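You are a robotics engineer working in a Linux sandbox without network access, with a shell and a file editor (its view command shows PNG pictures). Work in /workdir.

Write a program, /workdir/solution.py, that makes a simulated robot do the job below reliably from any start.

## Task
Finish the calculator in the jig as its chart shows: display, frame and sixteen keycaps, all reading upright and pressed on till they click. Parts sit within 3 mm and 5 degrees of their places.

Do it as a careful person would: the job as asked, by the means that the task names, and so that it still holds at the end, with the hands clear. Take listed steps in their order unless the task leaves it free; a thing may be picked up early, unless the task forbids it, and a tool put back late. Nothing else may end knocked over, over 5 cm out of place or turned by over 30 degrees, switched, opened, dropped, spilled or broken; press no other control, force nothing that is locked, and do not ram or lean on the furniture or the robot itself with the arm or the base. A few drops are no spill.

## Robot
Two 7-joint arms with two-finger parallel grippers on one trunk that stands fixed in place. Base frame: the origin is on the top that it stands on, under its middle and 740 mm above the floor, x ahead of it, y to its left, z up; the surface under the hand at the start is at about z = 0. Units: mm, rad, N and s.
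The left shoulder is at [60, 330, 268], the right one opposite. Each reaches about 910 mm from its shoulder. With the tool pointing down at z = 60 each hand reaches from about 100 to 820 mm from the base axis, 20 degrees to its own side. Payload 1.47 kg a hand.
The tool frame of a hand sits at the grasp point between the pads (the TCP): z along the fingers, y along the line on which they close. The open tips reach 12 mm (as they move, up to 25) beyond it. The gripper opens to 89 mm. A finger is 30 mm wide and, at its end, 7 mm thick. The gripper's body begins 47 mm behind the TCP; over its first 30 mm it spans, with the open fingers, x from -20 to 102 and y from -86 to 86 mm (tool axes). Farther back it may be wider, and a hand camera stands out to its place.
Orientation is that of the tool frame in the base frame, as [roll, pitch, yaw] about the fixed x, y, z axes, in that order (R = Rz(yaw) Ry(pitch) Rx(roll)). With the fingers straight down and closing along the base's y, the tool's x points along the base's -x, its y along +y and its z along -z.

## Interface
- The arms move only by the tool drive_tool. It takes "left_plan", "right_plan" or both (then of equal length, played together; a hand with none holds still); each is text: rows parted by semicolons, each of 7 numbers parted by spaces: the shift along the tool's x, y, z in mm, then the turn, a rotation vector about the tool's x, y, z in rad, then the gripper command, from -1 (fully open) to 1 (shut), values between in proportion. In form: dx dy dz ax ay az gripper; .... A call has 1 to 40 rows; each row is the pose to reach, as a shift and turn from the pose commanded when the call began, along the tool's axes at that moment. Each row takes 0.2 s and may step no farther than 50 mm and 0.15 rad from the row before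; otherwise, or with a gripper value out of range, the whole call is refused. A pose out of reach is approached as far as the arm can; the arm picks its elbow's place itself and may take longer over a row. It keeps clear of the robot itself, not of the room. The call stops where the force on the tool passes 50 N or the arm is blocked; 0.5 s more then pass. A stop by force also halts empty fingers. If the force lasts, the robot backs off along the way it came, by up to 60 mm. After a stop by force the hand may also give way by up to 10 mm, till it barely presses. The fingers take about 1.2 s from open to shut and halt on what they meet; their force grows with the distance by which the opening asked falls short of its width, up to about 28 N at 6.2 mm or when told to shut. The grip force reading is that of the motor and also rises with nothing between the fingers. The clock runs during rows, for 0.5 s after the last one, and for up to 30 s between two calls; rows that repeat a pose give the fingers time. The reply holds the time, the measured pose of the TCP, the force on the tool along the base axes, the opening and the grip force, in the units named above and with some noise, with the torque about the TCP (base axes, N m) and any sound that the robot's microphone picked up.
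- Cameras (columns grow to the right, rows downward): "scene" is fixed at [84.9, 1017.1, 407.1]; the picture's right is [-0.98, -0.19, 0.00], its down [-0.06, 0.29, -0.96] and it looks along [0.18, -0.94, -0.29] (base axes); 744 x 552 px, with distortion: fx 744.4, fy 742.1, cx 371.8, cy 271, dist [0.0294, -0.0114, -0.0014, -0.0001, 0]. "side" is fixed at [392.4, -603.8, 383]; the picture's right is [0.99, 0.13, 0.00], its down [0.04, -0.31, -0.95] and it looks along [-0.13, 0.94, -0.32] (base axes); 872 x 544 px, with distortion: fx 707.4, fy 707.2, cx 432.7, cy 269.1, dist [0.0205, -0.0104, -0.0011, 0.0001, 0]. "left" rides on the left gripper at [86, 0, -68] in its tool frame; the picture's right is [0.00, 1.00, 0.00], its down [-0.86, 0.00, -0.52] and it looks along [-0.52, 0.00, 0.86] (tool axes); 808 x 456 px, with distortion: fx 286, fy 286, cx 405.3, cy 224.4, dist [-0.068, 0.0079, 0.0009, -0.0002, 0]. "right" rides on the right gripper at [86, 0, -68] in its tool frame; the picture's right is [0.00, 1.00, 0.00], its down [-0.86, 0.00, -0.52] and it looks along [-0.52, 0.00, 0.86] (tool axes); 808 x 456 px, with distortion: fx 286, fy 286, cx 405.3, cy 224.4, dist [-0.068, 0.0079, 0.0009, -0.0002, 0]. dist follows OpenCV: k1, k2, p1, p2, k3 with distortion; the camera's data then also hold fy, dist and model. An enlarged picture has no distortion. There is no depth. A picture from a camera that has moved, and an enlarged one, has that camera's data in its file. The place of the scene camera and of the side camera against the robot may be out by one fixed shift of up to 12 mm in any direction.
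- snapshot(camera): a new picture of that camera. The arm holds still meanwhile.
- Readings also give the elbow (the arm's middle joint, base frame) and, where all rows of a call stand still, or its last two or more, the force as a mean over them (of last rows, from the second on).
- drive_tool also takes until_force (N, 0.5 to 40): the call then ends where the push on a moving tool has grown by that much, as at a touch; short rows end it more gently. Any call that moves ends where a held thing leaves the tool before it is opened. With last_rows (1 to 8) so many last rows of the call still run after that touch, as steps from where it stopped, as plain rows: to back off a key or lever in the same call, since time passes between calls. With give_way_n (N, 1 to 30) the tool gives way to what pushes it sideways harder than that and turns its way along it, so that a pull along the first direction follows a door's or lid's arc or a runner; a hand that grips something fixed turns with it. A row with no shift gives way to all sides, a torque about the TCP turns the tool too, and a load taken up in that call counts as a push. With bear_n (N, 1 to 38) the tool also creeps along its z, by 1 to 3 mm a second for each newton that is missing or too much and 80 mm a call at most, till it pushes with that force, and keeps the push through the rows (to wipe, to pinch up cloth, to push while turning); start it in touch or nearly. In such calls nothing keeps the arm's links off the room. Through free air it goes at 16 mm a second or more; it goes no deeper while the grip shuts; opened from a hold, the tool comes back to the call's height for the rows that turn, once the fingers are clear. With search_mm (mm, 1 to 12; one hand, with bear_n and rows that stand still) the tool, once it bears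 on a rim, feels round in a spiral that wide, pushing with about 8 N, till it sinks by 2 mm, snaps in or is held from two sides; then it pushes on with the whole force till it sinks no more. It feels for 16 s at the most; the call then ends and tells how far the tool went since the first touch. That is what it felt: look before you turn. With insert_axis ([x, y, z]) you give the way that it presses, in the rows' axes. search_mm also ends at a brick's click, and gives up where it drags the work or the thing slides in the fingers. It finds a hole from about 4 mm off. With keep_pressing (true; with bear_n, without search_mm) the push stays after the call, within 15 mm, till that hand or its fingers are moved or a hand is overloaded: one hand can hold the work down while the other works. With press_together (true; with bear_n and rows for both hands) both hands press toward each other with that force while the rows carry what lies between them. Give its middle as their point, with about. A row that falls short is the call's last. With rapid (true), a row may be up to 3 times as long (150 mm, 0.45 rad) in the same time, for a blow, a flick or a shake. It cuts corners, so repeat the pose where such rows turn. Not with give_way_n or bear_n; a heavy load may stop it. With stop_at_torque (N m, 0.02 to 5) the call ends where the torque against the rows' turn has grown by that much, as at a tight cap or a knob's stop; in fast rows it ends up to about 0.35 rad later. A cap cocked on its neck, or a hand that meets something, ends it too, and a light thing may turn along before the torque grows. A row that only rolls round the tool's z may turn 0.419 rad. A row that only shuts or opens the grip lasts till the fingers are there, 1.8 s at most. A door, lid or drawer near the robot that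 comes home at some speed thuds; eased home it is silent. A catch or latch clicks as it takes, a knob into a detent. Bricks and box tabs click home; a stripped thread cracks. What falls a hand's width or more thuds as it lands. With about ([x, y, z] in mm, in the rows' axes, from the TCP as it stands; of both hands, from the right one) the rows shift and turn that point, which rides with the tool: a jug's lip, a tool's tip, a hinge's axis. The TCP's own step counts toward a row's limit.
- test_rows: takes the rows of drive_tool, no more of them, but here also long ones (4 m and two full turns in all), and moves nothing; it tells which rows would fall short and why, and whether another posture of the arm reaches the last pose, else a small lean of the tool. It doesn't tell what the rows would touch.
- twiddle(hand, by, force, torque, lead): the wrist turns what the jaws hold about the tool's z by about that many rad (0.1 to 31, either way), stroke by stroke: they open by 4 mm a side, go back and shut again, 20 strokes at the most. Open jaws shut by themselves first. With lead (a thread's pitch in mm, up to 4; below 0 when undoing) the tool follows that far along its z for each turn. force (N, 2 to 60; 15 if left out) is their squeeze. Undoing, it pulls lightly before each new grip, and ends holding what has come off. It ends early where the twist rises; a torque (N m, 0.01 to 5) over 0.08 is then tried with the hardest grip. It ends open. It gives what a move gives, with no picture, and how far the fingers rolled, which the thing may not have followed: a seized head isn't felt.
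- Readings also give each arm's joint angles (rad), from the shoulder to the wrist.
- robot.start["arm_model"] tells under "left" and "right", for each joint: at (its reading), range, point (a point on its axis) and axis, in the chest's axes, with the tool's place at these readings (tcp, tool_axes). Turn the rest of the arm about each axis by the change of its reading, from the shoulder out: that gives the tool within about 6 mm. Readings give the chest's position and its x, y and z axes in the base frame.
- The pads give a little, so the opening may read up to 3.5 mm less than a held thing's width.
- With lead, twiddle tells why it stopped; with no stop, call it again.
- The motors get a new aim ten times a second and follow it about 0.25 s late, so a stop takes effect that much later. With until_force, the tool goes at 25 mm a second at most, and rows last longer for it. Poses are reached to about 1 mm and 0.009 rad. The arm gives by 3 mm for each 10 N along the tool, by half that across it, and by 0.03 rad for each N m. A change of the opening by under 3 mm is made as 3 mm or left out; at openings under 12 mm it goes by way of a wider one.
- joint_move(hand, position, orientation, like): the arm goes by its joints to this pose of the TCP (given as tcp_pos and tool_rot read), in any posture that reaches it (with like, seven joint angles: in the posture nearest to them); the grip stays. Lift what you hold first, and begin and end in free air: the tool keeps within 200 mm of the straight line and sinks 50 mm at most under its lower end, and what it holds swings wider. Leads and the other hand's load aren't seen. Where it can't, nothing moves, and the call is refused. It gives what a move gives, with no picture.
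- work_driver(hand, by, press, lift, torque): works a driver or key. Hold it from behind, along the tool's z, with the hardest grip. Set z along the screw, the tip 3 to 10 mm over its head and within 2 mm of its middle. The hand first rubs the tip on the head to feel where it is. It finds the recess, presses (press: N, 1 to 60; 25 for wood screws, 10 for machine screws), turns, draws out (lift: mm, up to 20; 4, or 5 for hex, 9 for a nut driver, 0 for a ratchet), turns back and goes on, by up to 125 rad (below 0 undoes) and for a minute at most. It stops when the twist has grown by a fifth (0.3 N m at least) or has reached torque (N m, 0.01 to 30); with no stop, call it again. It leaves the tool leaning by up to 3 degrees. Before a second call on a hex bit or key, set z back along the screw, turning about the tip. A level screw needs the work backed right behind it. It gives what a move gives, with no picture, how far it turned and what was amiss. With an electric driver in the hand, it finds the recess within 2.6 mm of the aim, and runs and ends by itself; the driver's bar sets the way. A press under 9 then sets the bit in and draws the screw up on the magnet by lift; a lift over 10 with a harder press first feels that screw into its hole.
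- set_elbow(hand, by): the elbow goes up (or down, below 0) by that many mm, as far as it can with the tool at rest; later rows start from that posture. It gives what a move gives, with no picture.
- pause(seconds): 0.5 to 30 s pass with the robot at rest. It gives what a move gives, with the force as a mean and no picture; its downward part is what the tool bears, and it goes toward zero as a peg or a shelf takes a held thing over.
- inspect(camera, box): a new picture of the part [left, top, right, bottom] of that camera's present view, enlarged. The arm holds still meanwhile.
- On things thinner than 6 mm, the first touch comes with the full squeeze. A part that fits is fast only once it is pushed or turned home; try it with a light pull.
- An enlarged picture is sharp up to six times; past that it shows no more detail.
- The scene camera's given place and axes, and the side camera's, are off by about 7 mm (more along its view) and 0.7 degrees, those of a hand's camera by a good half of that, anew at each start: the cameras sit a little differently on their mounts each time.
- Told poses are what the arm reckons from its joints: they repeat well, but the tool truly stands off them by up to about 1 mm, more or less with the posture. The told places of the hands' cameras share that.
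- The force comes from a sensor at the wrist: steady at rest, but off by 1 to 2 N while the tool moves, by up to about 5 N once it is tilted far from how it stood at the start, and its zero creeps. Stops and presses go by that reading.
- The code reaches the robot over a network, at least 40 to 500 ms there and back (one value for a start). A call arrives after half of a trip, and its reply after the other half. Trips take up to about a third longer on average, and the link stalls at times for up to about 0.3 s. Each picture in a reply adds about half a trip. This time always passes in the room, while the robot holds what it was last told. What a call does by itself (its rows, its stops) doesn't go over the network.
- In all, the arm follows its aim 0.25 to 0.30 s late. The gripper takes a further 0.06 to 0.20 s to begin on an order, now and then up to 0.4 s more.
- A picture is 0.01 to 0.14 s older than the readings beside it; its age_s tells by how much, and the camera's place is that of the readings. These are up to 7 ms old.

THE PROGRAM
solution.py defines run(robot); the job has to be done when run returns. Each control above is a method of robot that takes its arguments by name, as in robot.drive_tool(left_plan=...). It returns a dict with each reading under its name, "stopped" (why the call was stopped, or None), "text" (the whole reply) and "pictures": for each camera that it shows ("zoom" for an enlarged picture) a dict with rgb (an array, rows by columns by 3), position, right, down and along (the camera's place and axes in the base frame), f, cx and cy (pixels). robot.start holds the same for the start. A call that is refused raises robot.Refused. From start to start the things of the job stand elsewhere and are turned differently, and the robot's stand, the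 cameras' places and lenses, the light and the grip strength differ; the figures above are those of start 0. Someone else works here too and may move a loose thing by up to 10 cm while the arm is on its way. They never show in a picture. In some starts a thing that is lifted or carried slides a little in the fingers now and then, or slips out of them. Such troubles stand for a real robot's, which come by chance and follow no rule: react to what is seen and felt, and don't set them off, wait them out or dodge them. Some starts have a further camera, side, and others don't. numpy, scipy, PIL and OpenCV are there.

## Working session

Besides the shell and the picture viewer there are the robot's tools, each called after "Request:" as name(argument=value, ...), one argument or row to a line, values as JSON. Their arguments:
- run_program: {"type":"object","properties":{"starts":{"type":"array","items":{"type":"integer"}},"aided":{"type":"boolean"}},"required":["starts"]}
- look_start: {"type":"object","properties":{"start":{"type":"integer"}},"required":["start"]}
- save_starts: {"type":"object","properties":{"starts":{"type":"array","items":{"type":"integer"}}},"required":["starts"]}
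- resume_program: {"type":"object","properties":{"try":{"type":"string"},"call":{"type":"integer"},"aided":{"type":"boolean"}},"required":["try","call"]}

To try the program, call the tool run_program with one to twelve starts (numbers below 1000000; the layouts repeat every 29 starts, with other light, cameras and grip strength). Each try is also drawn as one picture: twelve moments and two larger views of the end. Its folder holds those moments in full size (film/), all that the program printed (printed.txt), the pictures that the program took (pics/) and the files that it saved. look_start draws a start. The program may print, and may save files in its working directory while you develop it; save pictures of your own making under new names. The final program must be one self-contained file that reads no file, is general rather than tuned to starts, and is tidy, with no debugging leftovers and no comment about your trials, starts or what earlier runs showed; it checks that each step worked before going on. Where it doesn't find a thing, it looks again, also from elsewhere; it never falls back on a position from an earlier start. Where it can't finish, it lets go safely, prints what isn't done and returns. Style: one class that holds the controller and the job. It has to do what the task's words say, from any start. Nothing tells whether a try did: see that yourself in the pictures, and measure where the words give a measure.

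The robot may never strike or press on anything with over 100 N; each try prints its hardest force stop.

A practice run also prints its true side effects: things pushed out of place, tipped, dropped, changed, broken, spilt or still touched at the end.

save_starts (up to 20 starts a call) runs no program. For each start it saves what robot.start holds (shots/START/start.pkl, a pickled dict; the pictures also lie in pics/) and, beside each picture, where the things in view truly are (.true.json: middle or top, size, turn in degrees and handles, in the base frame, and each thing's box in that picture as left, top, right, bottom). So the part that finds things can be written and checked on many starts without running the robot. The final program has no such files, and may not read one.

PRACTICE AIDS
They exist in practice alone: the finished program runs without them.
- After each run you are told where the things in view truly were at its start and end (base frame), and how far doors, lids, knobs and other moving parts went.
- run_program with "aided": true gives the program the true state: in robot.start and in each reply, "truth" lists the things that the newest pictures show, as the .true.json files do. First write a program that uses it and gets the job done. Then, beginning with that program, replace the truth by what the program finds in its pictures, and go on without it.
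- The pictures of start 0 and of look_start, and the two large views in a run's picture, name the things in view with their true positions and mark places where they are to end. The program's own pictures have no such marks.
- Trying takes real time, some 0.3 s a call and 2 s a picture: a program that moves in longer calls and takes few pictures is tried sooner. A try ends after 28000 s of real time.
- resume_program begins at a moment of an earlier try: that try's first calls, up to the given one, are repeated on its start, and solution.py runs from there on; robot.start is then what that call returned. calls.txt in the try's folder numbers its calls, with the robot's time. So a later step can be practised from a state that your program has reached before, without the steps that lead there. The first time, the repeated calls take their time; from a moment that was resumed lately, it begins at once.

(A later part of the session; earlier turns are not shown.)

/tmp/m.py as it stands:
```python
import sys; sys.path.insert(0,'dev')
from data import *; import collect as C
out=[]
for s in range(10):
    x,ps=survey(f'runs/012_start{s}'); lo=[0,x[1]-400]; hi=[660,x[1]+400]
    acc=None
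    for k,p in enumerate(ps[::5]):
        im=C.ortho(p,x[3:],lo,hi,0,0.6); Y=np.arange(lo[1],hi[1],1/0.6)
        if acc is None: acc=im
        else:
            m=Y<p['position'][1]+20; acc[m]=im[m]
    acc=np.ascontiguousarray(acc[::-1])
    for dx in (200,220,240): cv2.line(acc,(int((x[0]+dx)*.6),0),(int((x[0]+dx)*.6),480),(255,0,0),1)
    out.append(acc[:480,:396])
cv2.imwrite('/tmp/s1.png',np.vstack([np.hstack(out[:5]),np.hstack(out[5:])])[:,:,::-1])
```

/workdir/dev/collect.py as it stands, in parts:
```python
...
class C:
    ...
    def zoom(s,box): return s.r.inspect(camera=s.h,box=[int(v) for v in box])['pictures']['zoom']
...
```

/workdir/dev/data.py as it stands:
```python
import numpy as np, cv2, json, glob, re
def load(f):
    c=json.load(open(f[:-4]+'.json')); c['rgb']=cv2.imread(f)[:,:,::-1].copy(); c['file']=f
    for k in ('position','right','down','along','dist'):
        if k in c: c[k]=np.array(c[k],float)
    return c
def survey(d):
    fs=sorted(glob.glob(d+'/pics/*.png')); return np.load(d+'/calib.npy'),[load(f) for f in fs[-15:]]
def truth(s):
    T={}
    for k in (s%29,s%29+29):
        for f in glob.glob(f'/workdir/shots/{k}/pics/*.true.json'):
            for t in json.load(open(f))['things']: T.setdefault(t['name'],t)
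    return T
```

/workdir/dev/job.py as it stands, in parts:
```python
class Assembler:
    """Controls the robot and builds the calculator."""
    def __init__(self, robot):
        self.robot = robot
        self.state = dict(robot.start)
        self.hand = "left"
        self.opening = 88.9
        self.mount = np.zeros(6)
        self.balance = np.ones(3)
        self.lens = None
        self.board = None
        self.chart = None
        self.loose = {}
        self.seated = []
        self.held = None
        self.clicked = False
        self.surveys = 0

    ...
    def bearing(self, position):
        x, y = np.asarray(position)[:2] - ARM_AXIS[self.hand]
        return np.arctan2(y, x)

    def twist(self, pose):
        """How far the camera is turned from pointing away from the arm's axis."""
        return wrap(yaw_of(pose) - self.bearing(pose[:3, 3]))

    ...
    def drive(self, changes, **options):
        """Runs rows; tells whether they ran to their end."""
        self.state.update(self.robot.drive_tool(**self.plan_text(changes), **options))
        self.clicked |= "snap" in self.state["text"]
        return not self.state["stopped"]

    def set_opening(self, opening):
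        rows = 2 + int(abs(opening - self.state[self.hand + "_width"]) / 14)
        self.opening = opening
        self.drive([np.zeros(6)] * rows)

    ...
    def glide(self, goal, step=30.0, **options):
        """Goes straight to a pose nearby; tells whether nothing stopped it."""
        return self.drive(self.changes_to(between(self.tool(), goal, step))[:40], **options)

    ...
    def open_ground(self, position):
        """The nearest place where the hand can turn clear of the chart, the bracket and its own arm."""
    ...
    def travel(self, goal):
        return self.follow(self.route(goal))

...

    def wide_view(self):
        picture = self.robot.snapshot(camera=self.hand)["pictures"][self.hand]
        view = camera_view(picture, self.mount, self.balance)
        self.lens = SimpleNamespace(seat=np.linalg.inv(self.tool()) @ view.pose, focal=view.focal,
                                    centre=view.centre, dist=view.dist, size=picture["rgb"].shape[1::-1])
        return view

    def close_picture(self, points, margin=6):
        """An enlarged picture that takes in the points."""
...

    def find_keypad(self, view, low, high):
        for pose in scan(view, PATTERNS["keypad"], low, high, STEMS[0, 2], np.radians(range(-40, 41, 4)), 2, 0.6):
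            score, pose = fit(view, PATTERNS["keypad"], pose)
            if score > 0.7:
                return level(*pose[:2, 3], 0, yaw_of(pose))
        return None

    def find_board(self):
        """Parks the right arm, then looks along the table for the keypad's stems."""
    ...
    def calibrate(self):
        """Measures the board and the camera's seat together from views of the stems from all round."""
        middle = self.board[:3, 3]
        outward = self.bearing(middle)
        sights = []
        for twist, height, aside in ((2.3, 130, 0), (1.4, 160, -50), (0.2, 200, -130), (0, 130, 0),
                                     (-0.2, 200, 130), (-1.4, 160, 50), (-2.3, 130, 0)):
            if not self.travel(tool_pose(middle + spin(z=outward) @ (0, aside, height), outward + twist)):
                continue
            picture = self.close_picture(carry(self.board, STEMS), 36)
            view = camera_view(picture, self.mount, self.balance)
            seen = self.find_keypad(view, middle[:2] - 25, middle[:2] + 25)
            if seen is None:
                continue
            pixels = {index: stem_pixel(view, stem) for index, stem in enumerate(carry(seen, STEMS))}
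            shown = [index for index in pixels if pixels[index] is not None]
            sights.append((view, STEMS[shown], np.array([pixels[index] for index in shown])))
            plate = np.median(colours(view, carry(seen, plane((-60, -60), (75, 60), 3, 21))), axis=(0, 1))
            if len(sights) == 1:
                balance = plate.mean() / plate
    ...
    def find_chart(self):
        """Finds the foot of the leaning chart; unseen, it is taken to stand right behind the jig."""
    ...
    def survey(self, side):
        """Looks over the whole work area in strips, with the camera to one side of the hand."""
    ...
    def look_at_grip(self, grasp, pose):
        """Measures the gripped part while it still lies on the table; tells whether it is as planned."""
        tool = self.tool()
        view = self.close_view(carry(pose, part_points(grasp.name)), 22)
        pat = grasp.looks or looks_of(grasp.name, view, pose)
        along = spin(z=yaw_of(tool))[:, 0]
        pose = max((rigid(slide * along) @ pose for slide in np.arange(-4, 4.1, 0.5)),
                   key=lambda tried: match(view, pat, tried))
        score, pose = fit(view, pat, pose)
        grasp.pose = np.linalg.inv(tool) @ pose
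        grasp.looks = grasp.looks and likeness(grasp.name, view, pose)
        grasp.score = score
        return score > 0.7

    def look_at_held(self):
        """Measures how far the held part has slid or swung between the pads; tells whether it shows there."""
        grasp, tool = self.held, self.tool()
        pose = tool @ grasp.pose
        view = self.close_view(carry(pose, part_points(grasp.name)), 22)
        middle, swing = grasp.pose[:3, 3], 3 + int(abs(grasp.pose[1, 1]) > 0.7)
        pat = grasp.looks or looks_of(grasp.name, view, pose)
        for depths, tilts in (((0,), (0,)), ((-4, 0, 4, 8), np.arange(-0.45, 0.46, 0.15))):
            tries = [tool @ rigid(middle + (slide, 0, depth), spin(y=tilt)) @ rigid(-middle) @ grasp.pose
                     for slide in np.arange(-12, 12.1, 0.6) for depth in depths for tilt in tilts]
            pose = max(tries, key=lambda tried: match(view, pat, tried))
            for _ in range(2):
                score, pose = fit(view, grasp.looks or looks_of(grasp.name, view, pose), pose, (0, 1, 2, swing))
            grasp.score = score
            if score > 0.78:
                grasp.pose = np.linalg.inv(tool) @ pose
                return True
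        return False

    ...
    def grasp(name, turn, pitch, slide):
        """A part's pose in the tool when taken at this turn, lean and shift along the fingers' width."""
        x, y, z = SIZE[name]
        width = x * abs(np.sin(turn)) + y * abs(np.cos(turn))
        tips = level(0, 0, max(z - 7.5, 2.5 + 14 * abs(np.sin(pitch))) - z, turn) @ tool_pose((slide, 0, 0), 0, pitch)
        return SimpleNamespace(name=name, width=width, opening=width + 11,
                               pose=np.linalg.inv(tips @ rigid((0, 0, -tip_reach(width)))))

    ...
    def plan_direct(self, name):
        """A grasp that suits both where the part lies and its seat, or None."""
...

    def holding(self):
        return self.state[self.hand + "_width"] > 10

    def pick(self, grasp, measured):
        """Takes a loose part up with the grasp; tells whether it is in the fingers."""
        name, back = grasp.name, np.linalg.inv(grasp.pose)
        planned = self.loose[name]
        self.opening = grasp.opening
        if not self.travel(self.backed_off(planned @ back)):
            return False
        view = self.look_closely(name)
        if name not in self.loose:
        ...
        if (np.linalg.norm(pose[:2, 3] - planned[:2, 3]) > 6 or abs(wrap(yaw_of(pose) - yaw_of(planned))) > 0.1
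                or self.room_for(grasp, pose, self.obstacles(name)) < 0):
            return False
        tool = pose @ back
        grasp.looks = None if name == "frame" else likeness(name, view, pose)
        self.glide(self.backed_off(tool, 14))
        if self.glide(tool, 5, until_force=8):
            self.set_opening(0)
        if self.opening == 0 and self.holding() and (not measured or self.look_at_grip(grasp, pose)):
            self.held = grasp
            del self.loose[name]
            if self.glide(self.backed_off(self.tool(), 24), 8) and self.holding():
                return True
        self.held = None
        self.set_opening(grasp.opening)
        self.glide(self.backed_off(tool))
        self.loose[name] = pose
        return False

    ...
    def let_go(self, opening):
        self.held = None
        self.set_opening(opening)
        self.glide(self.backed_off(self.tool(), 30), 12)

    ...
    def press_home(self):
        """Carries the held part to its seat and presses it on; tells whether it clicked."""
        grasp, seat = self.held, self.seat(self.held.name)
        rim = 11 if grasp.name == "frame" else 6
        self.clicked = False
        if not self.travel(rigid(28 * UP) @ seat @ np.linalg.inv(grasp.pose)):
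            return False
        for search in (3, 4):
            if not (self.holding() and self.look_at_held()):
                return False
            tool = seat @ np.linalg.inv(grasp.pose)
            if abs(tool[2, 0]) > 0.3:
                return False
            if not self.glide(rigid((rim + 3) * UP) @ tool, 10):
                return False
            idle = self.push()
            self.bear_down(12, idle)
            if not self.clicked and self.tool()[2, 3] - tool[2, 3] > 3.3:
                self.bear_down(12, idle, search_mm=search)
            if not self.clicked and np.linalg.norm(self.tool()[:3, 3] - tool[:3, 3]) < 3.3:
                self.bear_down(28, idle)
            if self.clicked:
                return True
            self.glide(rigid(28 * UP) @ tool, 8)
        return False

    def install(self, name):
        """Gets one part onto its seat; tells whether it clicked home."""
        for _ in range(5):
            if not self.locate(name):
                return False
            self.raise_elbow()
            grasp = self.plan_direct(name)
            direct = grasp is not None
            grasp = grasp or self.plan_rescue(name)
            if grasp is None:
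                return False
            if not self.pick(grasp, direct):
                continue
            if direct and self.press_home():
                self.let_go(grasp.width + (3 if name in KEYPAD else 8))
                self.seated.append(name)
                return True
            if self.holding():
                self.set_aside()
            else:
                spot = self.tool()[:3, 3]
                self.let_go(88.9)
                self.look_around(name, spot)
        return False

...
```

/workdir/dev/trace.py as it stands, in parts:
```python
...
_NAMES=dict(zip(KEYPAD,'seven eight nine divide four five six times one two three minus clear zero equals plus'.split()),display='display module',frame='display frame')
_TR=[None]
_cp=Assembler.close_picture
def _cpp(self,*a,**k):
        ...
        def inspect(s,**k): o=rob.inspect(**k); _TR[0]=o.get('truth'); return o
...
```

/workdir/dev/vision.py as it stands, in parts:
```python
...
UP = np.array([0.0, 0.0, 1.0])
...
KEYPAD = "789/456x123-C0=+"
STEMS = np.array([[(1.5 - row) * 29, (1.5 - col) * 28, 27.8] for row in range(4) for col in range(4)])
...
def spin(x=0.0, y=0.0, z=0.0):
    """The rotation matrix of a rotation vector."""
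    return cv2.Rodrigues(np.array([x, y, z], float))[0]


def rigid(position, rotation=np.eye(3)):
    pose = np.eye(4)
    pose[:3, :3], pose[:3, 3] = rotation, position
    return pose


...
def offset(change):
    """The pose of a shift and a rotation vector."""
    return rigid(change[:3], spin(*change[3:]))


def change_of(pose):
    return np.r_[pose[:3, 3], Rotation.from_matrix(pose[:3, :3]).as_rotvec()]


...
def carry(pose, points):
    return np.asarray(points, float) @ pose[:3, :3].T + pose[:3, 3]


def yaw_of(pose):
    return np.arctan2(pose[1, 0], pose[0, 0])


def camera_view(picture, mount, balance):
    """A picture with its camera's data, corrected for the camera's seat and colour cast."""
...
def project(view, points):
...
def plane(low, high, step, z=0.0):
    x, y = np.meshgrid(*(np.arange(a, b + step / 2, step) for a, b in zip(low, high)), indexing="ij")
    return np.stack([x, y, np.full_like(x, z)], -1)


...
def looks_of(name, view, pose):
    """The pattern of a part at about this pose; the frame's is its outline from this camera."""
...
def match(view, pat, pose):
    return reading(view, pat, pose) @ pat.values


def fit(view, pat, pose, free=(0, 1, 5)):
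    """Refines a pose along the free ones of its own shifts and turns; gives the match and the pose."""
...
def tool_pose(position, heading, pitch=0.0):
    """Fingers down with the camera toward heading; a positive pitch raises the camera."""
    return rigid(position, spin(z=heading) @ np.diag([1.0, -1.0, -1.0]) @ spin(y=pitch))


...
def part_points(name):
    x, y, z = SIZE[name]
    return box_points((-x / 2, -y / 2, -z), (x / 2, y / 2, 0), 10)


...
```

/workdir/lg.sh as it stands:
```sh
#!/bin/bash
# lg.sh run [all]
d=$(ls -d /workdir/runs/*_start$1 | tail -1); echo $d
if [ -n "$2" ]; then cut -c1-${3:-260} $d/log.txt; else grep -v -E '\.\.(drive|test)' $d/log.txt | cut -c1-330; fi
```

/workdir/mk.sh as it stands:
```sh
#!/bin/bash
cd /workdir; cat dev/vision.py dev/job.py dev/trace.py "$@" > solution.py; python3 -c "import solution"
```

```bash
cd /workdir; ./lg.sh 3 all 250 | awk '$1>=352 && $1<=388' | grep -v test | cut -c1-260; cat > /tmp/s.py <<'E'
import sys,pickle,re; sys.path.insert(0,'dev')
from data import *; from vision import *
np.set_printoptions(suppress=True,precision=2)
for st in (0,2,3,4):
    d=f'runs/015_start{st}/'; S=pickle.load(open(f'shots/{st}/start.pkl','rb')); T0=rigid(S['left_tcp_pos'],Rotation.from_euler('xyz',S['left_tool_rot']).as_matrix())
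    cam=lambda c: rigid(c['position'],np.stack([c['right'],c['down'],c['along']],1))
    seat=np.linalg.inv(T0)@cam(S['pictures']['left'])
    P=np.array([list(map(float,m.split())) for m in re.findall(r'\.\.drive.*?<\[([^\]]*)\]',open(d+'log.txt').read())])
    out=[]
    for f in glob.glob(d+'pics/*zoom.json'):
        t=(cam(json.load(open(f)))@np.linalg.inv(seat))[:3,3]; e=t-P; out.append(e[np.linalg.norm(e,axis=1).argmin()])
    print(st,np.mean(out,0),np.std(out,0))
E
python3 /tmp/s.py
```

```text
  352      ..drive 23  <[465.4 214.8  65.5] h-0.81 p0.00> F [-0.2, 0.0, 0.3] w 30.0 q [ 0.3  0.1 -0.   2.4  0.   0.6 -0.5] elb 552.0 
  354      ..drive 1  <[462.6 213.9  44.6] h-0.82 p0.00> F [-0.3, -0.3, 0.1] w 30.0 q [ 0.3  0.2 -0.   2.4  0.   0.5 -0.5] elb 547.1 
  356      ..drive 3 {'until_force': 8} <[464.2 214.6  31. ] h-0.81 p0.00> F [-0.1, 0.0, 0.3] w 30.0 q [ 0.3  0.2 -0.   2.4  0.   0.5 -0.5] elb 543.2 
  358      ..drive 4  <[464.  214.6  31. ] h-0.82 p0.00> F [-0.1, 0.0, 0.5] w 18.8 q [ 0.3  0.2 -0.   2.4  0.   0.5 -0.5] elb 543.2 
  358      grip True G(x w19.0 [ 4.61 -0.13 18.  ] r0.00/-0.2) 0.885 true [ 4.7  0.2 24. ] err [-0.1 -0.4  0.5] tilt 0
  360      ..drive 4  <[464.4 214.3  55.3] h-0.82 p0.00> F [0.0, -0.1, 0.1] w 18.8 q [ 0.3  0.2 -0.   2.4  0.   0.6 -0.5] elb 550.0 
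  360  246 pick G(x w19.0 [ 4.61 -0.13 18.  ] r0.00/-0.2) True -> True 
  363      ..drive 12  <[323.2 433.1  83.9] h-1.57 p0.00> F [-0.1, -0.4, 0.0] w 18.8 q [-0.  -0.4 -0.4  2.9 -0.3  0.7 -1.8] elb 556.9 
  363  248 look_at_held -> True G(x w19.0 [ 4.6  -0.4  18.27] r0.00/-0.2) 0.925 true [ 5.   0.2 24.9] err [-0.5 -0.6 -0.1] tilt 0
  365      ..drive 2  <[322.6 432.3  64.8] h-1.58 p0.00> F [-0.3, 0.0, 0.2] w 18.8 q [-0.  -0.3 -0.4  2.9 -0.2  0.6 -1.8] elb 561.0 
  366      ..drive 3 {'bear_n': 12, 'insert_axis': [-0.001999998666666933, -0.0015926497311820568, 0.9999967317307427]} <[323.1 432.3  60.5] h-1.58 p-0.00> F [-5.5, -2.5, 14.4] w 18.8 q [-0.  -0.3 -0.4  2.9 -0.2  0.5 -1.8] elb 561.9 
  368      ..drive 1  <[322.9 432.5  60.6] h-1.58 p0.00> F [0.5, -2.1, 3.1] w 18.8 q [-0.  -0.3 -0.4  2.9 -0.2  0.5 -1.8] elb 562.0 
  368  250 bear_down 12 0.2 -> None (array([322.9, 432.5,  60.6]), False)
  374      STOPPED <[323.9 431.   61.1] h-1.57 p-0.01> stopped in row 3 (left hand): it sank and bears again, or is held from two sides; the commanded pose is now th
  374      ..drive 3 {'bear_n': 12, 'insert_axis': [-0.0019999986666669337, 0.0005926523697927391, 0.9999978243818843], 'search_mm': 3} <[323.9 431.   61.1] h-1.57 p-0.01> F [-0.2, 1.5, 1.5] w 18.8 q [-0.  -0.3 -0.4  2.9 -0.3  0.5 -1.7] elb 562.0 ['t
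  374  254 bear_down 12 0.2 -> None (array([323.9, 431. ,  61.1]), False)
  375      ..drive 3  <[322.5 432.   83.7] h-1.57 p0.00> F [-0.1, 0.1, -0.2] w 18.8 q [-0.  -0.4 -0.4  2.9 -0.3  0.7 -1.8] elb 556.1 
  375  256 look_at_held -> True G(x w19.0 [ 4.53 -0.53 18.01] r0.00/-0.2) 0.927 true [ 5.  -0.5 24.7] err [-0.5 -0.  -0.2] tilt 0
  377      ..drive 2  <[322.7 432.4  64.7] h-1.58 p0.00> F [0.0, -0.1, 0.2] w 18.8 q [-0.  -0.3 -0.4  2.9 -0.3  0.6 -1.8] elb 561.1 
  378      ..drive 3 {'bear_n': 12, 'insert_axis': [-2.710505431213761e-20, 0.0004073463989414261, 0.9999999170344521]} <[323.6 432.8  61.2] h-1.58 p-0.00> F [-3.1, -2.2, 14.0] w 19.1 q [ 0.  -0.3 -0.4  2.9 -0.3  0.6 -1.8] elb 562.0 
  379      ..drive 1  <[323.3 432.9  61.4] h-1.58 p0.00> F [1.0, 0.2, 2.9] w 18.8 q [ 0.  -0.3 -0.4  2.9 -0.2  0.6 -1.8] elb 561.0 
  379  258 bear_down 12 0.2 -> None (array([323.3, 432.9,  61.4]), False)
  386      STOPPED <[324.9 430.8  61. ] h-1.56 p-0.01> stopped in row 3 (left hand): it sank and bears again, or is held from two sides; the commanded pose is now th
  386      ..drive 3 {'bear_n': 12, 'insert_axis': [-0.0019999986666669333, -0.0015926497311820572, 0.9999967317307429], 'search_mm': 4} <[324.9 430.8  61. ] h-1.56 p-0.01> F [-1.1, 1.7, 2.4] w 18.8 q [ 0.  -0.3 -0.4  2.9 -0.3  0.6 -1.7] elb 562.0 ['
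  387      ..drive 1  <[324.7 431.   61.1] h-1.56 p-0.01> F [-0.4, 0.7, 1.0] w 18.8 q [ 0.  -0.3 -0.4  2.9 -0.3  0.6 -1.7] elb 562.0 
  387  262 bear_down 12 0.2 -> None (array([324.7, 431. ,  61.1]), False)
  388      ..drive 3  <[322.7 433.1  84.7] h-1.57 p0.01> F [-0.1, -0.1, -0.1] w 18.8 q [-0.  -0.4 -0.4  2.9 -0.3  0.7 -1.8] elb 556.1 
  388  263 press_home -> False 
0 [-0.28 -0.19  0.11] [0.21 0.24 0.19]
2 [-0.12  0.19  0.01] [0.22 0.27 0.21]
3 [ 0.32 -0.2  -0.04] [0.25 0.36 0.17]
4 [-0.31 -0.21 -0.31] [0.38 0.36 0.21]
```

```bash
cd /workdir; cat > /tmp/s.py <<'E'
import sys,pickle,re; sys.path.insert(0,'dev')
from data import *; from vision import *
np.set_printoptions(suppress=True,precision=4)
for st in range(8):
    S=pickle.load(open(f'shots/{st}/start.pkl','rb')); T0=rigid(S['left_tcp_pos'],Rotation.from_euler('xyz',S['left_tool_rot']).as_matrix())
    cam=lambda c: rigid(c['position'],np.stack([c['right'],c['down'],c['along']],1))
    seat=np.linalg.inv(T0)@cam(S['pictures']['left']); print(seat[:3,3],seat[:3,2],S['pictures']['left']['f'],S['left_tcp_pos'],S['left_tool_rot'])
print([k for k in S if not k.startswith(('left','right'))], S['pictures']['left'].keys())
E
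python3 /tmp/s.py; grep -h "bear_n': 12" runs/015_start[23]/log.txt | sed -E 's/.*<\[([^]]*)\] (h\S+).*F (\[[^]]*\]).*elb \S+ (.*)/\1 \2 \3 \4/' | cut -c1-80 | head -24
```

```text
[ 86.8     -0.0084 -67.7   ] [-0.5181 -0.0005  0.8554] 286.0 [376.0, 489.9, 354.5] [3.141, 0.0, -3.141]
[ 86.3      0.0788 -67.8   ] [-0.5168 -0.0003  0.8561] 286.0 [68.1, 730.3, 277.9] [-3.142, 0.0, -3.141]
[ 86.8      0.0951 -67.9001] [-0.5175  0.0002  0.8557] 286.0 [68.4, 730.4, 276.0] [-3.141, 0.0, 3.142]
[ 86.3     -0.1051 -67.8999] [-0.5176 -0.0001  0.8556] 286.0 [68.1, 730.6, 278.3] [-3.141, 0.0, 3.142]
[ 86.8008  -0.5022 -68.1997] [-0.5184 -0.0001  0.8552] 286.0 [344.0, 505.4, 349.8] [-3.141, 0.0, -3.14]
[ 86.6682  -0.2564 -68.0139] [-0.5168  0.0004  0.8562] 286.0 [68.5, 730.5, 316.1] [3.14, -0.001, 3.142]
[ 86.5641   0.1431 -67.9736] [-0.5179 -0.0004  0.8554] 286.0 [329.6, 420.2, 353.8] [-3.14, 0.002, -3.141]
[ 86.8999   0.2077 -68.0001] [-0.5181  0.      0.8553] 286.0 [335.1, 415.8, 346.4] [3.142, 0.0, 3.142]
['stopped', 'text', 'time_s', 'chest position', 'chest axes', 'pictures', 'arm_model'] dict_keys(['position', 'right', 'down', 'along', 'f', 'cx', 'cy', 'fy', 'dist', 'model', 'age_s', 'rgb'])
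408.4 470.7  49.8 h-1.57 [-5.3, -1.7, 17.7] 
407.6 469.6  52.8 h-1.57 [-0.6, 0.1, 4.8] 
352.1 510.9  55.6 h1.57 [-3.1, -2.2, 13.8] ['heard: snap']
351.6 484.8  55.1 h1.56 [-6.3, -3.0, 18.0] ['heard: snap']
352.  451.1  56.3 h-1.57 [-2.9, 0.7, 12.6] ['heard: snap']
351.9 428.1  55.9 h-0.00 [-5.0, -2.0, 17.5] ['heard: snap']
322.9 512.2  56.  h1.56 [-3.2, -3.7, 16.9] ['heard: snap']
323.  483.9  56.1 h-0.00 [-3.7, -1.3, 11.0] ['heard: snap']
322.9 456.1  55.5 h1.57 [-3.7, -3.3, 16.9] ['heard: snap']
323.1 427.2  55.8 h-1.57 [-5.7, -1.3, 19.7] ['heard: snap']
293.8 521.9  55.1 h1.56 [-2.5, -0.4, 11.1] ['heard: snap']
294.1 483.9  55.2 h-1.57 [-4.9, -2.5, 18.1] ['heard: snap']
293.7 456.1  55.7 h1.57 [-0.7, 0.2, 9.9] ['heard: snap']
293.9 427.8  55.4 h1.57 [-4.7, -1.6, 16.4] ['heard: snap']
264.4 510.9  55.5 h1.57 [-1.7, -2.9, 14.9] ['heard: snap']
264.9 483.7  55.3 h1.56 [-6.2, -3.6, 18.7] ['heard: snap']
264.6 456.1  55.7 h-1.57 [0.9, 0.9, 8.2] ['heard: snap']
264.9 427.2  56.7 h-1.58 [0.8, 1.5, 2.0] 
408.7 464.4  50.4 h1.57 [-6.1, -2.5, 19.0] 
408.4 471.6  53.  h-1.58 [-1.2, -0.6, 5.2] 
352.3 511.9  56.1 h1.56 [-2.7, -6.0, 12.1] ['heard: snap']
352.5 484.6  55.2 h-1.56 [-6.3, -2.1, 15.7] ['heard: snap']
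352.  455.7  55.4 h-1.56 [-4.0, -0.2, 13.7] ['heard: snap']
352.4 428.3  55.6 h-1.56 [-5.6, -3.1, 15.7] ['heard: snap']
```

```bash
cd /workdir; python3 - <<'E'
s=open('dev/job.py').read()
def swap(start,end,new):
    global s
    a=s.index(start); b=s.index(end,a)
    s=s[:a]+new+s[b:]
swap("    def wide_view","    def find_keypad",'''    def view_of(self, picture):
        """A picture of the hand's camera as a view, with the tool's pose at that moment."""
        view = camera_view(picture, self.mount, self.balance)
        self.perches.append(change_of(np.linalg.inv(self.tool()) @ view.pose @ np.linalg.inv(offset(self.mount))))
        self.perch = offset(np.mean(self.perches, axis=0)) @ offset(self.mount)
        view.tool = view.pose @ np.linalg.inv(self.perch)
        return view

    def wide_view(self):
        self.lens = self.view_of(self.robot.snapshot(camera=self.hand)["pictures"][self.hand])
        return self.lens

    def close_view(self, points, margin=6):
        """An enlarged view that takes in the points."""
        lens = SimpleNamespace(**{**vars(self.lens), "pose": self.tool() @ self.perch})
        pixels, size = project(lens, points.reshape(-1, 3)), np.array(lens.rgb.shape[1::-1])
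        middle = (pixels.min(0) + pixels.max(0)) / 2
        half = np.maximum(np.ptp(pixels, axis=0) / 2 + margin, (68, 38))
        low = np.clip(middle - half, 0, size - 40)
        box = [int(v) for v in (*low, *np.clip(middle + half, low + 39, size - 1))]
        return self.view_of(self.robot.inspect(camera=self.hand, box=box)["pictures"]["zoom"])

''')
s=s.replace('''        self.lens = None
''','''        self.lens = None
        self.perch = None
        self.perches = []
''')
s=s.replace('''            picture = self.close_picture(carry(self.board, STEMS), 36)
            view = camera_view(picture, self.mount, self.balance)
''','''            view = self.close_view(carry(self.board, STEMS), 36)
''')
s=s.replace('''        tool = self.tool()
        view = self.close_view(carry(pose, part_points(grasp.name)), 22)
        pat = grasp.looks or looks_of(grasp.name, view, pose)
        along = spin(z=yaw_of(tool))[:, 0]
        pose = max((rigid(slide * along) @ pose for slide in np.arange(-4, 4.1, 0.5)),
                   key=lambda tried: match(view, pat, tried))
        score, pose = fit(view, pat, pose)
        grasp.pose = np.linalg.inv(tool) @ pose
''','''        view = self.close_view(carry(pose, part_points(grasp.name)), 22)
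        pat = grasp.looks or looks_of(grasp.name, view, pose)
        shifts = plane((-3, -1.8), (3, 1.8), 0.6).reshape(-1, 3) @ spin(z=yaw_of(view.tool)).T
        pose = max((rigid(shift) @ pose for shift in shifts), key=lambda tried: match(view, pat, tried))
        score, pose = fit(view, pat, pose)
        grasp.pose = np.linalg.inv(view.tool) @ pose
''')
s=s.replace('''        grasp, tool = self.held, self.tool()
        pose = tool @ grasp.pose
        view = self.close_view(carry(pose, part_points(grasp.name)), 22)
        middle, swing = grasp.pose[:3, 3], 3 + int(abs(grasp.pose[1, 1]) > 0.7)
        pat = grasp.looks or looks_of(grasp.name, view, pose)
''','''        grasp = self.held
        view = self.close_view(carry(self.tool() @ grasp.pose, part_points(grasp.name)), 22)
        tool, middle, swing = view.tool, grasp.pose[:3, 3], 3 + int(abs(grasp.pose[1, 1]) > 0.7)
        pat = grasp.looks or looks_of(grasp.name, view, tool @ grasp.pose)
''')
s=s.replace('''        self.clicked |= "snap" in self.state["text"]
''','''        self.clicked |= "snap" in self.state["text"]
        if "left the tool" in (self.state["stopped"] or "") or self.state[self.hand + "_width"] < 9:
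            self.held = None
''')
swap("    def holding","    def pick","")
s=s.replace('''        if self.opening == 0 and self.holding() and (not measured or self.look_at_grip(grasp, pose)):''','''        gripped = self.opening == 0 and self.state[self.hand + "_width"] > 9
        if gripped and (not measured or self.look_at_grip(grasp, pose)):''')
s=s.replace("8) and self.holding():","8) and self.held:").replace("if not (self.holding() and self.look_at_held())","if not (self.held and self.look_at_held())").replace("            if self.holding():\n","            if self.held:\n")
open('dev/job.py','w').write(s)
t=open('dev/trace.py').read()
t=t.replace("Assembler.close_picture","Assembler.close_view")
open('dev/trace.py','w').write(t)
E
cat > dev/x_stray.py <<'E'

import pickle
def _truth(name):
    for t in _TR[0] or []:
        if t['name'].startswith(_NAMES[name]): return t
def _views(s,spot):
    s.opening=88.9; out=[]
    place=s.open_ground((spot[0],spot[1],150))
    tws=[-2.4,-0.8,0.8,2.4]
    if s.twist(s.tool())>0: tws=tws[::-1]
    tr={}
    for tw in tws:
        if s.travel(tool_pose(place,s.bearing(place)+tw)):
            v=s.close_view(plane(spot[:2]-75,spot[:2]+75,25,20)); v.rgb=v.rgb.astype(np.float16); out.append(v)
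            for t in _TR[0] or []: tr[t['name']]=t
    return out,tr
def _build(s):
    rng=np.random.default_rng(int(s.state['left_tcp_pos'][2]*10))
    s.find_board(); s.calibrate(); s.find_chart(); s.survey(-1)
    def drop(name,target,pitch,height):
        g=s.plan_direct(name)
        for _ in range(3):
            if g is None or s.pick(g,False): break
            g=s.plan_direct(name) if name in s.loose else None
        if not s.held: return
        p=carry(s.board,(*target,0)); h=s.bearing(p)+rng.uniform(-1.2,1.2)
        s.travel(tool_pose((p[0],p[1],95),h)); s.glide(tool_pose((p[0],p[1],height),h,pitch))
        if pitch>0.7: s.glide(tool_pose((p[0],p[1],height),h,pitch))
        s.held=None; s.set_opening(g.width+20); s.glide(tool_pose((p[0],p[1],150),h))
        spot=p+np.r_[rng.uniform(-30,30,2),0]
        v,tr=_views(s,spot)
        print('STRAY',name,_truth(name))
        pickle.dump(dict(name=name,views=v,truth=tr,spot=spot,board=s.board,chart=s.chart,loose=dict(s.loose),seated=list(s.seated)),open('stray_%d.pkl'%len(_done),'wb')); _done.append(name)
    _done=[]
    if _MODE=='long':
        drop('frame',(rng.uniform(60,120),rng.choice([-1,1])*88),0,80)
        drop('display',(rng.uniform(-50,0),rng.uniform(-75,75)),0,80)
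        return
    if _MODE=='map':
        g=s.plan_direct('7'); s.pick(g,True); seat=s.seat('7'); s.travel(rigid(28*UP)@seat@np.linalg.inv(g.pose)); s.look_at_held(); tool=seat@np.linalg.inv(g.pose)
        for dx,dy in [(x,0) for x in np.arange(-4,4.1,.5)]+[(0,y) for y in np.arange(-4,4.1,.5)]+[(x,x*k) for x in (-2,-1.4,-.8,.8,1.4,2) for k in (1,-1)]:
            s.glide(rigid((dx,dy,8))@tool); s.glide(rigid((dx,dy,1.5))@tool,1.5,until_force=2.5)
            print('MAP',dx,dy,(s.tool()[:3,3]-tool[:3,3]).round(1),s.state['left_ft_force'],s.clicked)
            if s.clicked: break
            s.glide(rigid((0,0,7))@s.tool())
        s.press_home(); s.let_go(22); s.seated.append('7')
    for n in ['display','frame']+list('789/45'):
        if n not in s.seated: s.install(n)
    for name,target,pitch,height in [('6',(8,-18),0,84),('1',(-30,30),0.3,84),('x',(40,20),0,78),('2',(-45,-30),0.6,90),('-',(-75,-60),0,84),('3',(0,-140),1.0,50),('C',(60,130),1.0,50),('0',(-20,150),1.1,110),('=',(70,-80),0,84),('+',(90,-150),1.1,90)]:
        if name in s.loose: drop(name,np.add(target,rng.uniform(-6,6,2)),pitch,height)
Assembler.build=_build
E
echo "_MODE='map'" > /tmp/m.py; ./mk.sh dev/x_stray.py /tmp/m.py
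```

```text
(no output)
```

Request:
run_program(
  starts=[2,5],
  aided=true,
)

```text
start 2: the program ran to its end; ended at 921 s after 557 calls; force stops 0; side effects: none; picture: runs/016_start2/film.png
truly, at the start (base frame, mm): display module middle [176.0, 731.0, 6.0], turned 159.0 degrees; display frame middle [446.0, 278.0, 7.0], turned -7.0 degrees; seven keycap middle [430.0, 599.0, 7.0], turned -86.0 degrees; eight keycap middle [293.0, 264.0, 7.0], turned 162.0 degrees; nine keycap middle [177.0, 269.0, 7.0], turned -7.0 degrees; divide keycap middle [486.0, 350.0, 7.0], turned -171.0 degrees; four keycap middle [341.0, 212.0, 7.0], turned 125.0 degrees; five keycap middle [364.0, 633.0, 7.0], turned -87.0 degrees; six keycap middle [303.0, 345.0, 7.0], turned 109.0 degrees; times keycap middle [318.0, 653.0, 7.0], turned 111.0 degrees; one keycap middle [112.0, 450.0, 7.0], turned -74.0 degrees; two keycap middle [442.0, 677.0, 7.0], turned 17.0 degrees; three keycap middle [250.0, 275.0, 7.0], turned 136.0 degrees; minus keycap middle [314.0, 606.0, 7.0], turned -166.0 degrees; clear keycap middle [357.0, 309.0, 7.0], turned 106.0 degrees; zero keycap middle [206.0, 639.0, 7.0], turned -57.0 degrees
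truly, at the end (base frame, mm): display module middle [408.0, 470.0, 27.0], turned -90.0 degrees; display frame middle [408.0, 470.0, 28.0], turned -90.0 degrees; seven keycap middle [352.0, 512.0, 32.0], turned -90.0 degrees; eight keycap middle [352.0, 485.0, 32.0], turned -89.0 degrees; nine keycap middle [352.0, 456.0, 32.0], turned -90.0 degrees; divide keycap middle [352.0, 428.0, 32.0], turned -90.0 degrees; four keycap middle [323.0, 512.0, 32.0], turned -90.0 degrees; five keycap middle [323.0, 484.0, 32.0], turned -90.0 degrees; six keycap middle [312.0, 442.0, 33.0], turned 14.0 degrees; times keycap middle [350.0, 498.0, 45.0], turned 92.0 degrees; one keycap middle [275.0, 493.0, 32.0], turned -122.0 degrees; two keycap middle [244.0, 434.0, 28.0], turned -64.0 degrees; three keycap middle [329.0, 298.0, 10.0], turned 98.0 degrees; minus keycap middle [100.0, 393.0, 7.0], turned -136.0 degrees; clear keycap middle [361.0, 310.0, 7.0], turned 106.0 degrees; zero keycap middle [307.0, 631.0, 10.0], turned -104.0 degrees

start 5: the program ran to its end; ended at 860 s after 560 calls; force stops 0; side effects: none; picture: runs/016_start5/film.png
truly, at the start (base frame, mm): display module middle [482.0, 536.0, 6.0], turned -90.0 degrees; display frame middle [478.0, 182.0, 7.0], turned -88.0 degrees; seven keycap middle [185.0, 469.0, 7.0], turned 59.0 degrees; nine keycap middle [357.0, 237.0, 7.0], turned 149.0 degrees; divide keycap middle [123.0, 402.0, 7.0], turned 56.0 degrees; four keycap middle [303.0, 229.0, 7.0], turned 63.0 degrees; five keycap middle [322.0, 467.0, 7.0], turned 60.0 degrees; six keycap middle [166.0, 528.0, 7.0], turned 111.0 degrees; times keycap middle [491.0, 308.0, 7.0], turned 124.0 degrees; one keycap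 middle [364.0, 279.0, 7.0], turned 100.0 degrees; two keycap middle [264.0, 594.0, 7.0], turned 46.0 degrees; three keycap middle [180.0, 573.0, 7.0], turned 77.0 degrees; minus keycap middle [399.0, 481.0, 7.0], turned 101.0 degrees; clear keycap middle [368.0, 156.0, 7.0], turned -58.0 degrees; zero keycap middle [405.0, 207.0, 7.0], turned 25.0 degrees; equals keycap middle [212.0, 185.0, 7.0], turned -38.0 degrees
truly, at the end (base frame, mm): display module middle [407.0, 370.0, 27.0], turned -90.0 degrees; display frame middle [407.0, 370.0, 28.0], turned -90.0 degrees; seven keycap middle [351.0, 412.0, 32.0], turned -90.0 degrees; eight keycap middle [351.0, 384.0, 32.0], turned -89.0 degrees; nine keycap middle [351.0, 356.0, 32.0], turned -90.0 degrees; divide keycap middle [351.0, 328.0, 32.0], turned -90.0 degrees; four keycap middle [322.0, 412.0, 32.0], turned -90.0 degrees; five keycap middle [322.0, 384.0, 32.0], turned -91.0 degrees; six keycap middle [309.0, 364.0, 31.0], turned 0.0 degrees; times keycap middle [348.0, 388.0, 45.0], turned 69.0 degrees; one keycap middle [363.0, 279.0, 7.0], turned 100.0 degrees; two keycap middle [277.0, 364.0, 31.0], turned -173.0 degrees; three keycap middle [360.0, 217.0, 10.0], turned 106.0 degrees; minus keycap middle [179.0, 333.0, 7.0], turned 61.0 degrees; clear keycap middle [361.0, 493.0, 7.0], turned -127.0 degrees; zero keycap middle [249.0, 464.0, 7.0], turned 107.0 degrees
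```

```bash
cd /workdir; for s in 2 5; do grep MAP runs/016_start$s/log.txt | awk '{gsub(/[][,]/," "); printf "%s,%s:%s,%s,%s ", $2,$3,$4,$5,$6}'; echo; grep -E 'calib|bear_down' runs/016_start$s/log.txt | cut -c1-110 | sed 's/array//g'; ls runs/016_start$s/*.pkl | wc -l; done
cat > dev/strays.py <<'E'
import sys,pickle,glob; sys.path.insert(0,'/workdir/dev')
from vision import *
NAMES=dict(zip(KEYPAD,'seven eight nine divide four five six times one two three minus clear zero equals plus'.split()),display='display module',frame='display frame')
def cases(pat='/workdir/runs/*/stray_*.pkl'):
    for f in sorted(glob.glob(pat)):
        c=SimpleNamespace(**pickle.load(open(f,'rb'))); c.file=f[14:]
        for v in c.views: v.rgb=v.rgb.astype(np.float32)
        c.true=next((t for n,t in c.truth.items() if n.startswith(NAMES[c.name])),None)
        yield c
def crop(v,p,half=34,size=170):
    a=project(v,np.array([p,p+v.pose[:3,0]*half],float)); r=np.linalg.norm(a[1]-a[0]); k=size/2/r
    return cv2.warpAffine(v.rgb,np.array([[k,0,size/2-k*a[0,0]],[0,k,size/2-k*a[0,1]]]),(size,size)),lambda q:(project(v,q)-a[0])*k+size/2
if __name__=='__main__':
    rows=[]
    for c in cases():
        if c.true is None: continue
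        print(c.file,c.name,c.true['centre'],c.true.get('tilt'),len(c.views))
        ims=[crop(v,np.array(c.true['centre']))[0] for v in c.views[::3]]; rows+=ims+[np.zeros_like(ims[0])]*(2-len(ims))
    rows+=[np.zeros_like(rows[0])]*(-len(rows)%8)
    cv2.imwrite('/tmp/a.png',np.vstack([np.hstack(rows[i:i+8]) for i in range(0,len(rows),8)])[:,:,::-1].clip(0,255).astype(np.uint8))
E
python3 dev/strays.py
```

```text
-4.0,0:-3.6,-0.6,5.8 -3.5,0:-3.,0.3,5.8 -3.0,0:-2.6,0.,5.9 -2.5,0:-2.3,0.2,6.1 -2.0,0:-1.,-0.3,3.9 -1.5,0:-0.6,-0.4,1.3 -1.0,0:-0.7,-0.2,1.3 -0.5,0:-0.8,-0.2,1.5 0.0,0:0.1,-0.3,1.3 0.5,0:0.8,0.,1.5 1.0,0:0.7,-0.2,2. 1.5,0:1.4,-0.7,4.3 2.0,0:1.3,-0.6,4. 2.5,0:2.8,-0.2,6. 3.0,0:3.,-0.4,5.7 3.5,0:3.8,-0.2,6. 4.0,0:3.7,-0.2,5.9 0,-4.0:0.5,-4.,6. 0,-3.5:0.7,-4.,6. 0,-3.0:0.7,-3.5,5.9 0,-2.5:0.9,-2.5,5.9 0,-2.0:0.6,-2.4,6. 0,-1.5:0.2,-1.2,1.3 0,-1.0:-0.,-1.2,1.4 0,-0.5:0.3,-0.6,1.4 0,0.0:-0.3,0.1,1.6 0,0.5:0.1,0.6,4.8 0,1.0:-0.6,0.3,1.8 0,1.5:-0.1,0.7,4.2 0,2.0:-0.,1.9,6. 0,2.5:0.2,2.5,5.8 0,3.0:0.5,3.4,5.7 0,3.5:0.2,3.6,5.8 0,4.0:-0.,4.4,5.8 -2,-2:-1.7,-2.7,5.8 -2,2:-1.6,2.,5.8 -1.4,-1.4:-0.9,-1.6,5.8 -1.4,1.4:-1.4,1.2,5.2 -0.8,-0.8:-0.7,-0.7,1.4 -0.8,0.8:0.1,1.5,5.6 0.8,0.8:1.2,0.6,6. 0.8,-0.8:1.3,-0.4,5.7 1.4,1.4:1.3,1.6,5.8 1.4,-1.4:2.,-1.,5.7 2,2:2.2,2.1,5.9 2,-2:2.1,-1.3,6. 
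   39   25 calibrate -> None (([308.1 , 470.06]), np.float64(-0.0005), ([ 4.091, -2.937, -2.007, -0.
  300  193 bear_down 12 -0.3 -> None (([352. , 512.3,  55.7]), True)
  333  214 bear_down 12 -0.3 -> None (([408.2, 471.8,  49.8]), False)
  335  215 bear_down 28 -0.3 -> None (([408.2, 471.5,  48.7]), True)
  362  232 bear_down 12 -0.5 -> None (([408.2, 470.1,  51.4]), False)
  365  234 bear_down 28 -0.5 -> None (([408.4, 470.3,  50.7]), True)
  390  247 bear_down 12 -0.5 -> None (([352. , 483.8,  55.8]), True)
  420  268 bear_down 12 -0.7 -> None (([351.5, 453. ,  54.8]), True)
  446  282 bear_down 12 -0.1 -> None (([352.2, 428.2,  55.1]), True)
  474  296 bear_down 12 -0.9 -> None (([323.2, 512.3,  56. ]), True)
  498  309 bear_down 12 -0.1 -> None (([322.9, 484.2,  55.2]), True)
9
-4.0,0:-4.1,-0.2,5.9 -3.5,0:-3.2,-0.3,5.9 -3.0,0:-2.8,-0.,5.8 -2.5,0:-2.4,0.4,6. -2.0,0:-1.3,0.2,5.6 -1.5,0:-1.8,-0.3,5.8 -1.0,0:-0.4,-0.1,1.5 -0.5,0:-0.6,-0.3,1.4 0.0,0:-0.5,0.1,1.3 0.5,0:0.2,0.1,1.3 1.0,0:0.7,-0.3,1.3 1.5,0:1.1,-0.6,1.8 2.0,0:1.4,-0.,4.3 2.5,0:2.6,-0.5,5.8 3.0,0:2.6,-0.2,5.9 3.5,0:4.,0.5,6. 4.0,0:4.6,0.4,5.9 0,-4.0:0.4,-4.1,5.9 0,-3.5:0.1,-2.9,5.7 0,-3.0:0.2,-3.,5.7 0,-2.5:0.4,-2.5,5.9 0,-2.0:0.2,-1.3,4.1 0,-1.5:0.4,-1.,1.7 0,-1.0:0.4,-1.,1.4 0,-0.5:0.2,-0.6,1.4 0,0.0:-0.1,-0.,1.3 0,0.5:0.,0.7,1.3 0,1.0:-0.4,0.3,4. 0,1.5:0.2,2.,5.9 0,2.0:0.4,2.1,5.9 0,2.5:0.6,2.,5.9 0,3.0:0.9,3.2,5.7 0,3.5:0.,3.4,6. 0,4.0:0.4,4.,5.9 -2,-2:-1.7,-2.1,5.9 -2,2:-1.8,1.8,6. -1.4,-1.4:-1.7,-1.1,5.8 -1.4,1.4:-1.1,1.7,5.8 -0.8,-0.8:-0.3,-1.2,1.6 -0.8,0.8:-0.2,0.4,4.3 0.8,0.8:1.1,-0.,1.5 0.8,-0.8:0.4,-0.5,1.6 1.4,1.4:1.3,1.,6. 1.4,-1.4:1.1,-1.,4.3 2,2:1.7,2.4,5.9 2,-2:2.1,-2.1,5.9 
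   35   23 calibrate -> None (([308.79, 370.08]), np.float64(-0.0001), ([ 3.372, -1.218,  2.108, -0.
  261  192 bear_down 12 0.1 -> None (([352.8, 412.6,  55.6]), True)
  287  207 bear_down 12 -0.3 -> None (([409.2, 369.9,  55.2]), False)
  296  213 bear_down 12 -0.3 -> None (([408.2, 367.6,  50.6]), False)
  298  215 bear_down 28 -0.3 -> None (([408.7, 367.9,  49.3]), True)
  325  231 bear_down 12 -0.1 -> None (([409.2, 370.2,  52.4]), False)
  327  233 bear_down 28 -0.1 -> None (([408.8, 370. ,  51.1]), True)
  378  268 bear_down 12 0.4 -> None (([352. , 383.5,  55.3]), True)
  407  283 bear_down 12 -0.1 -> None (([351.4, 355.8,  56.1]), True)
  458  319 bear_down 12 0.3 -> None (([352.7, 327.9,  55.4]), True)
  486  335 bear_down 12 0.2 -> None (([324.1, 412.4,  55.5]), True)
  537  368 bear_down 12 -0.3 -> None (([323.9, 384.7,  55.8]), True)
8
016_start2/stray_0.pkl 6 [312.0, 442.0, 33.0] 98 4
016_start2/stray_1.pkl 1 [275.0, 493.0, 32.0] 33 4
016_start2/stray_2.pkl x [350.0, 498.0, 45.0] 0 4
016_start2/stray_3.pkl 2 [244.0, 434.0, 28.0] 0 4
016_start2/stray_4.pkl - [100.0, 393.0, 7.0] 0 4
016_start2/stray_5.pkl 3 [332.0, 302.0, 10.0] 90 4
016_start2/stray_6.pkl 0 [307.0, 631.0, 10.0] 90 4
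016_start5/stray_0.pkl 6 [309.0, 364.0, 31.0] 17 4
016_start5/stray_1.pkl x [353.0, 396.0, 45.0] 0 4
016_start5/stray_2.pkl 2 [277.0, 364.0, 31.0] 29 4
016_start5/stray_3.pkl - [179.0, 333.0, 7.0] 180 4
016_start5/stray_4.pkl 3 [360.0, 217.0, 10.0] 90 4
016_start5/stray_5.pkl C [361.0, 493.0, 7.0] 180 4
016_start5/stray_6.pkl 0 [249.0, 464.0, 7.0] 0 4
```

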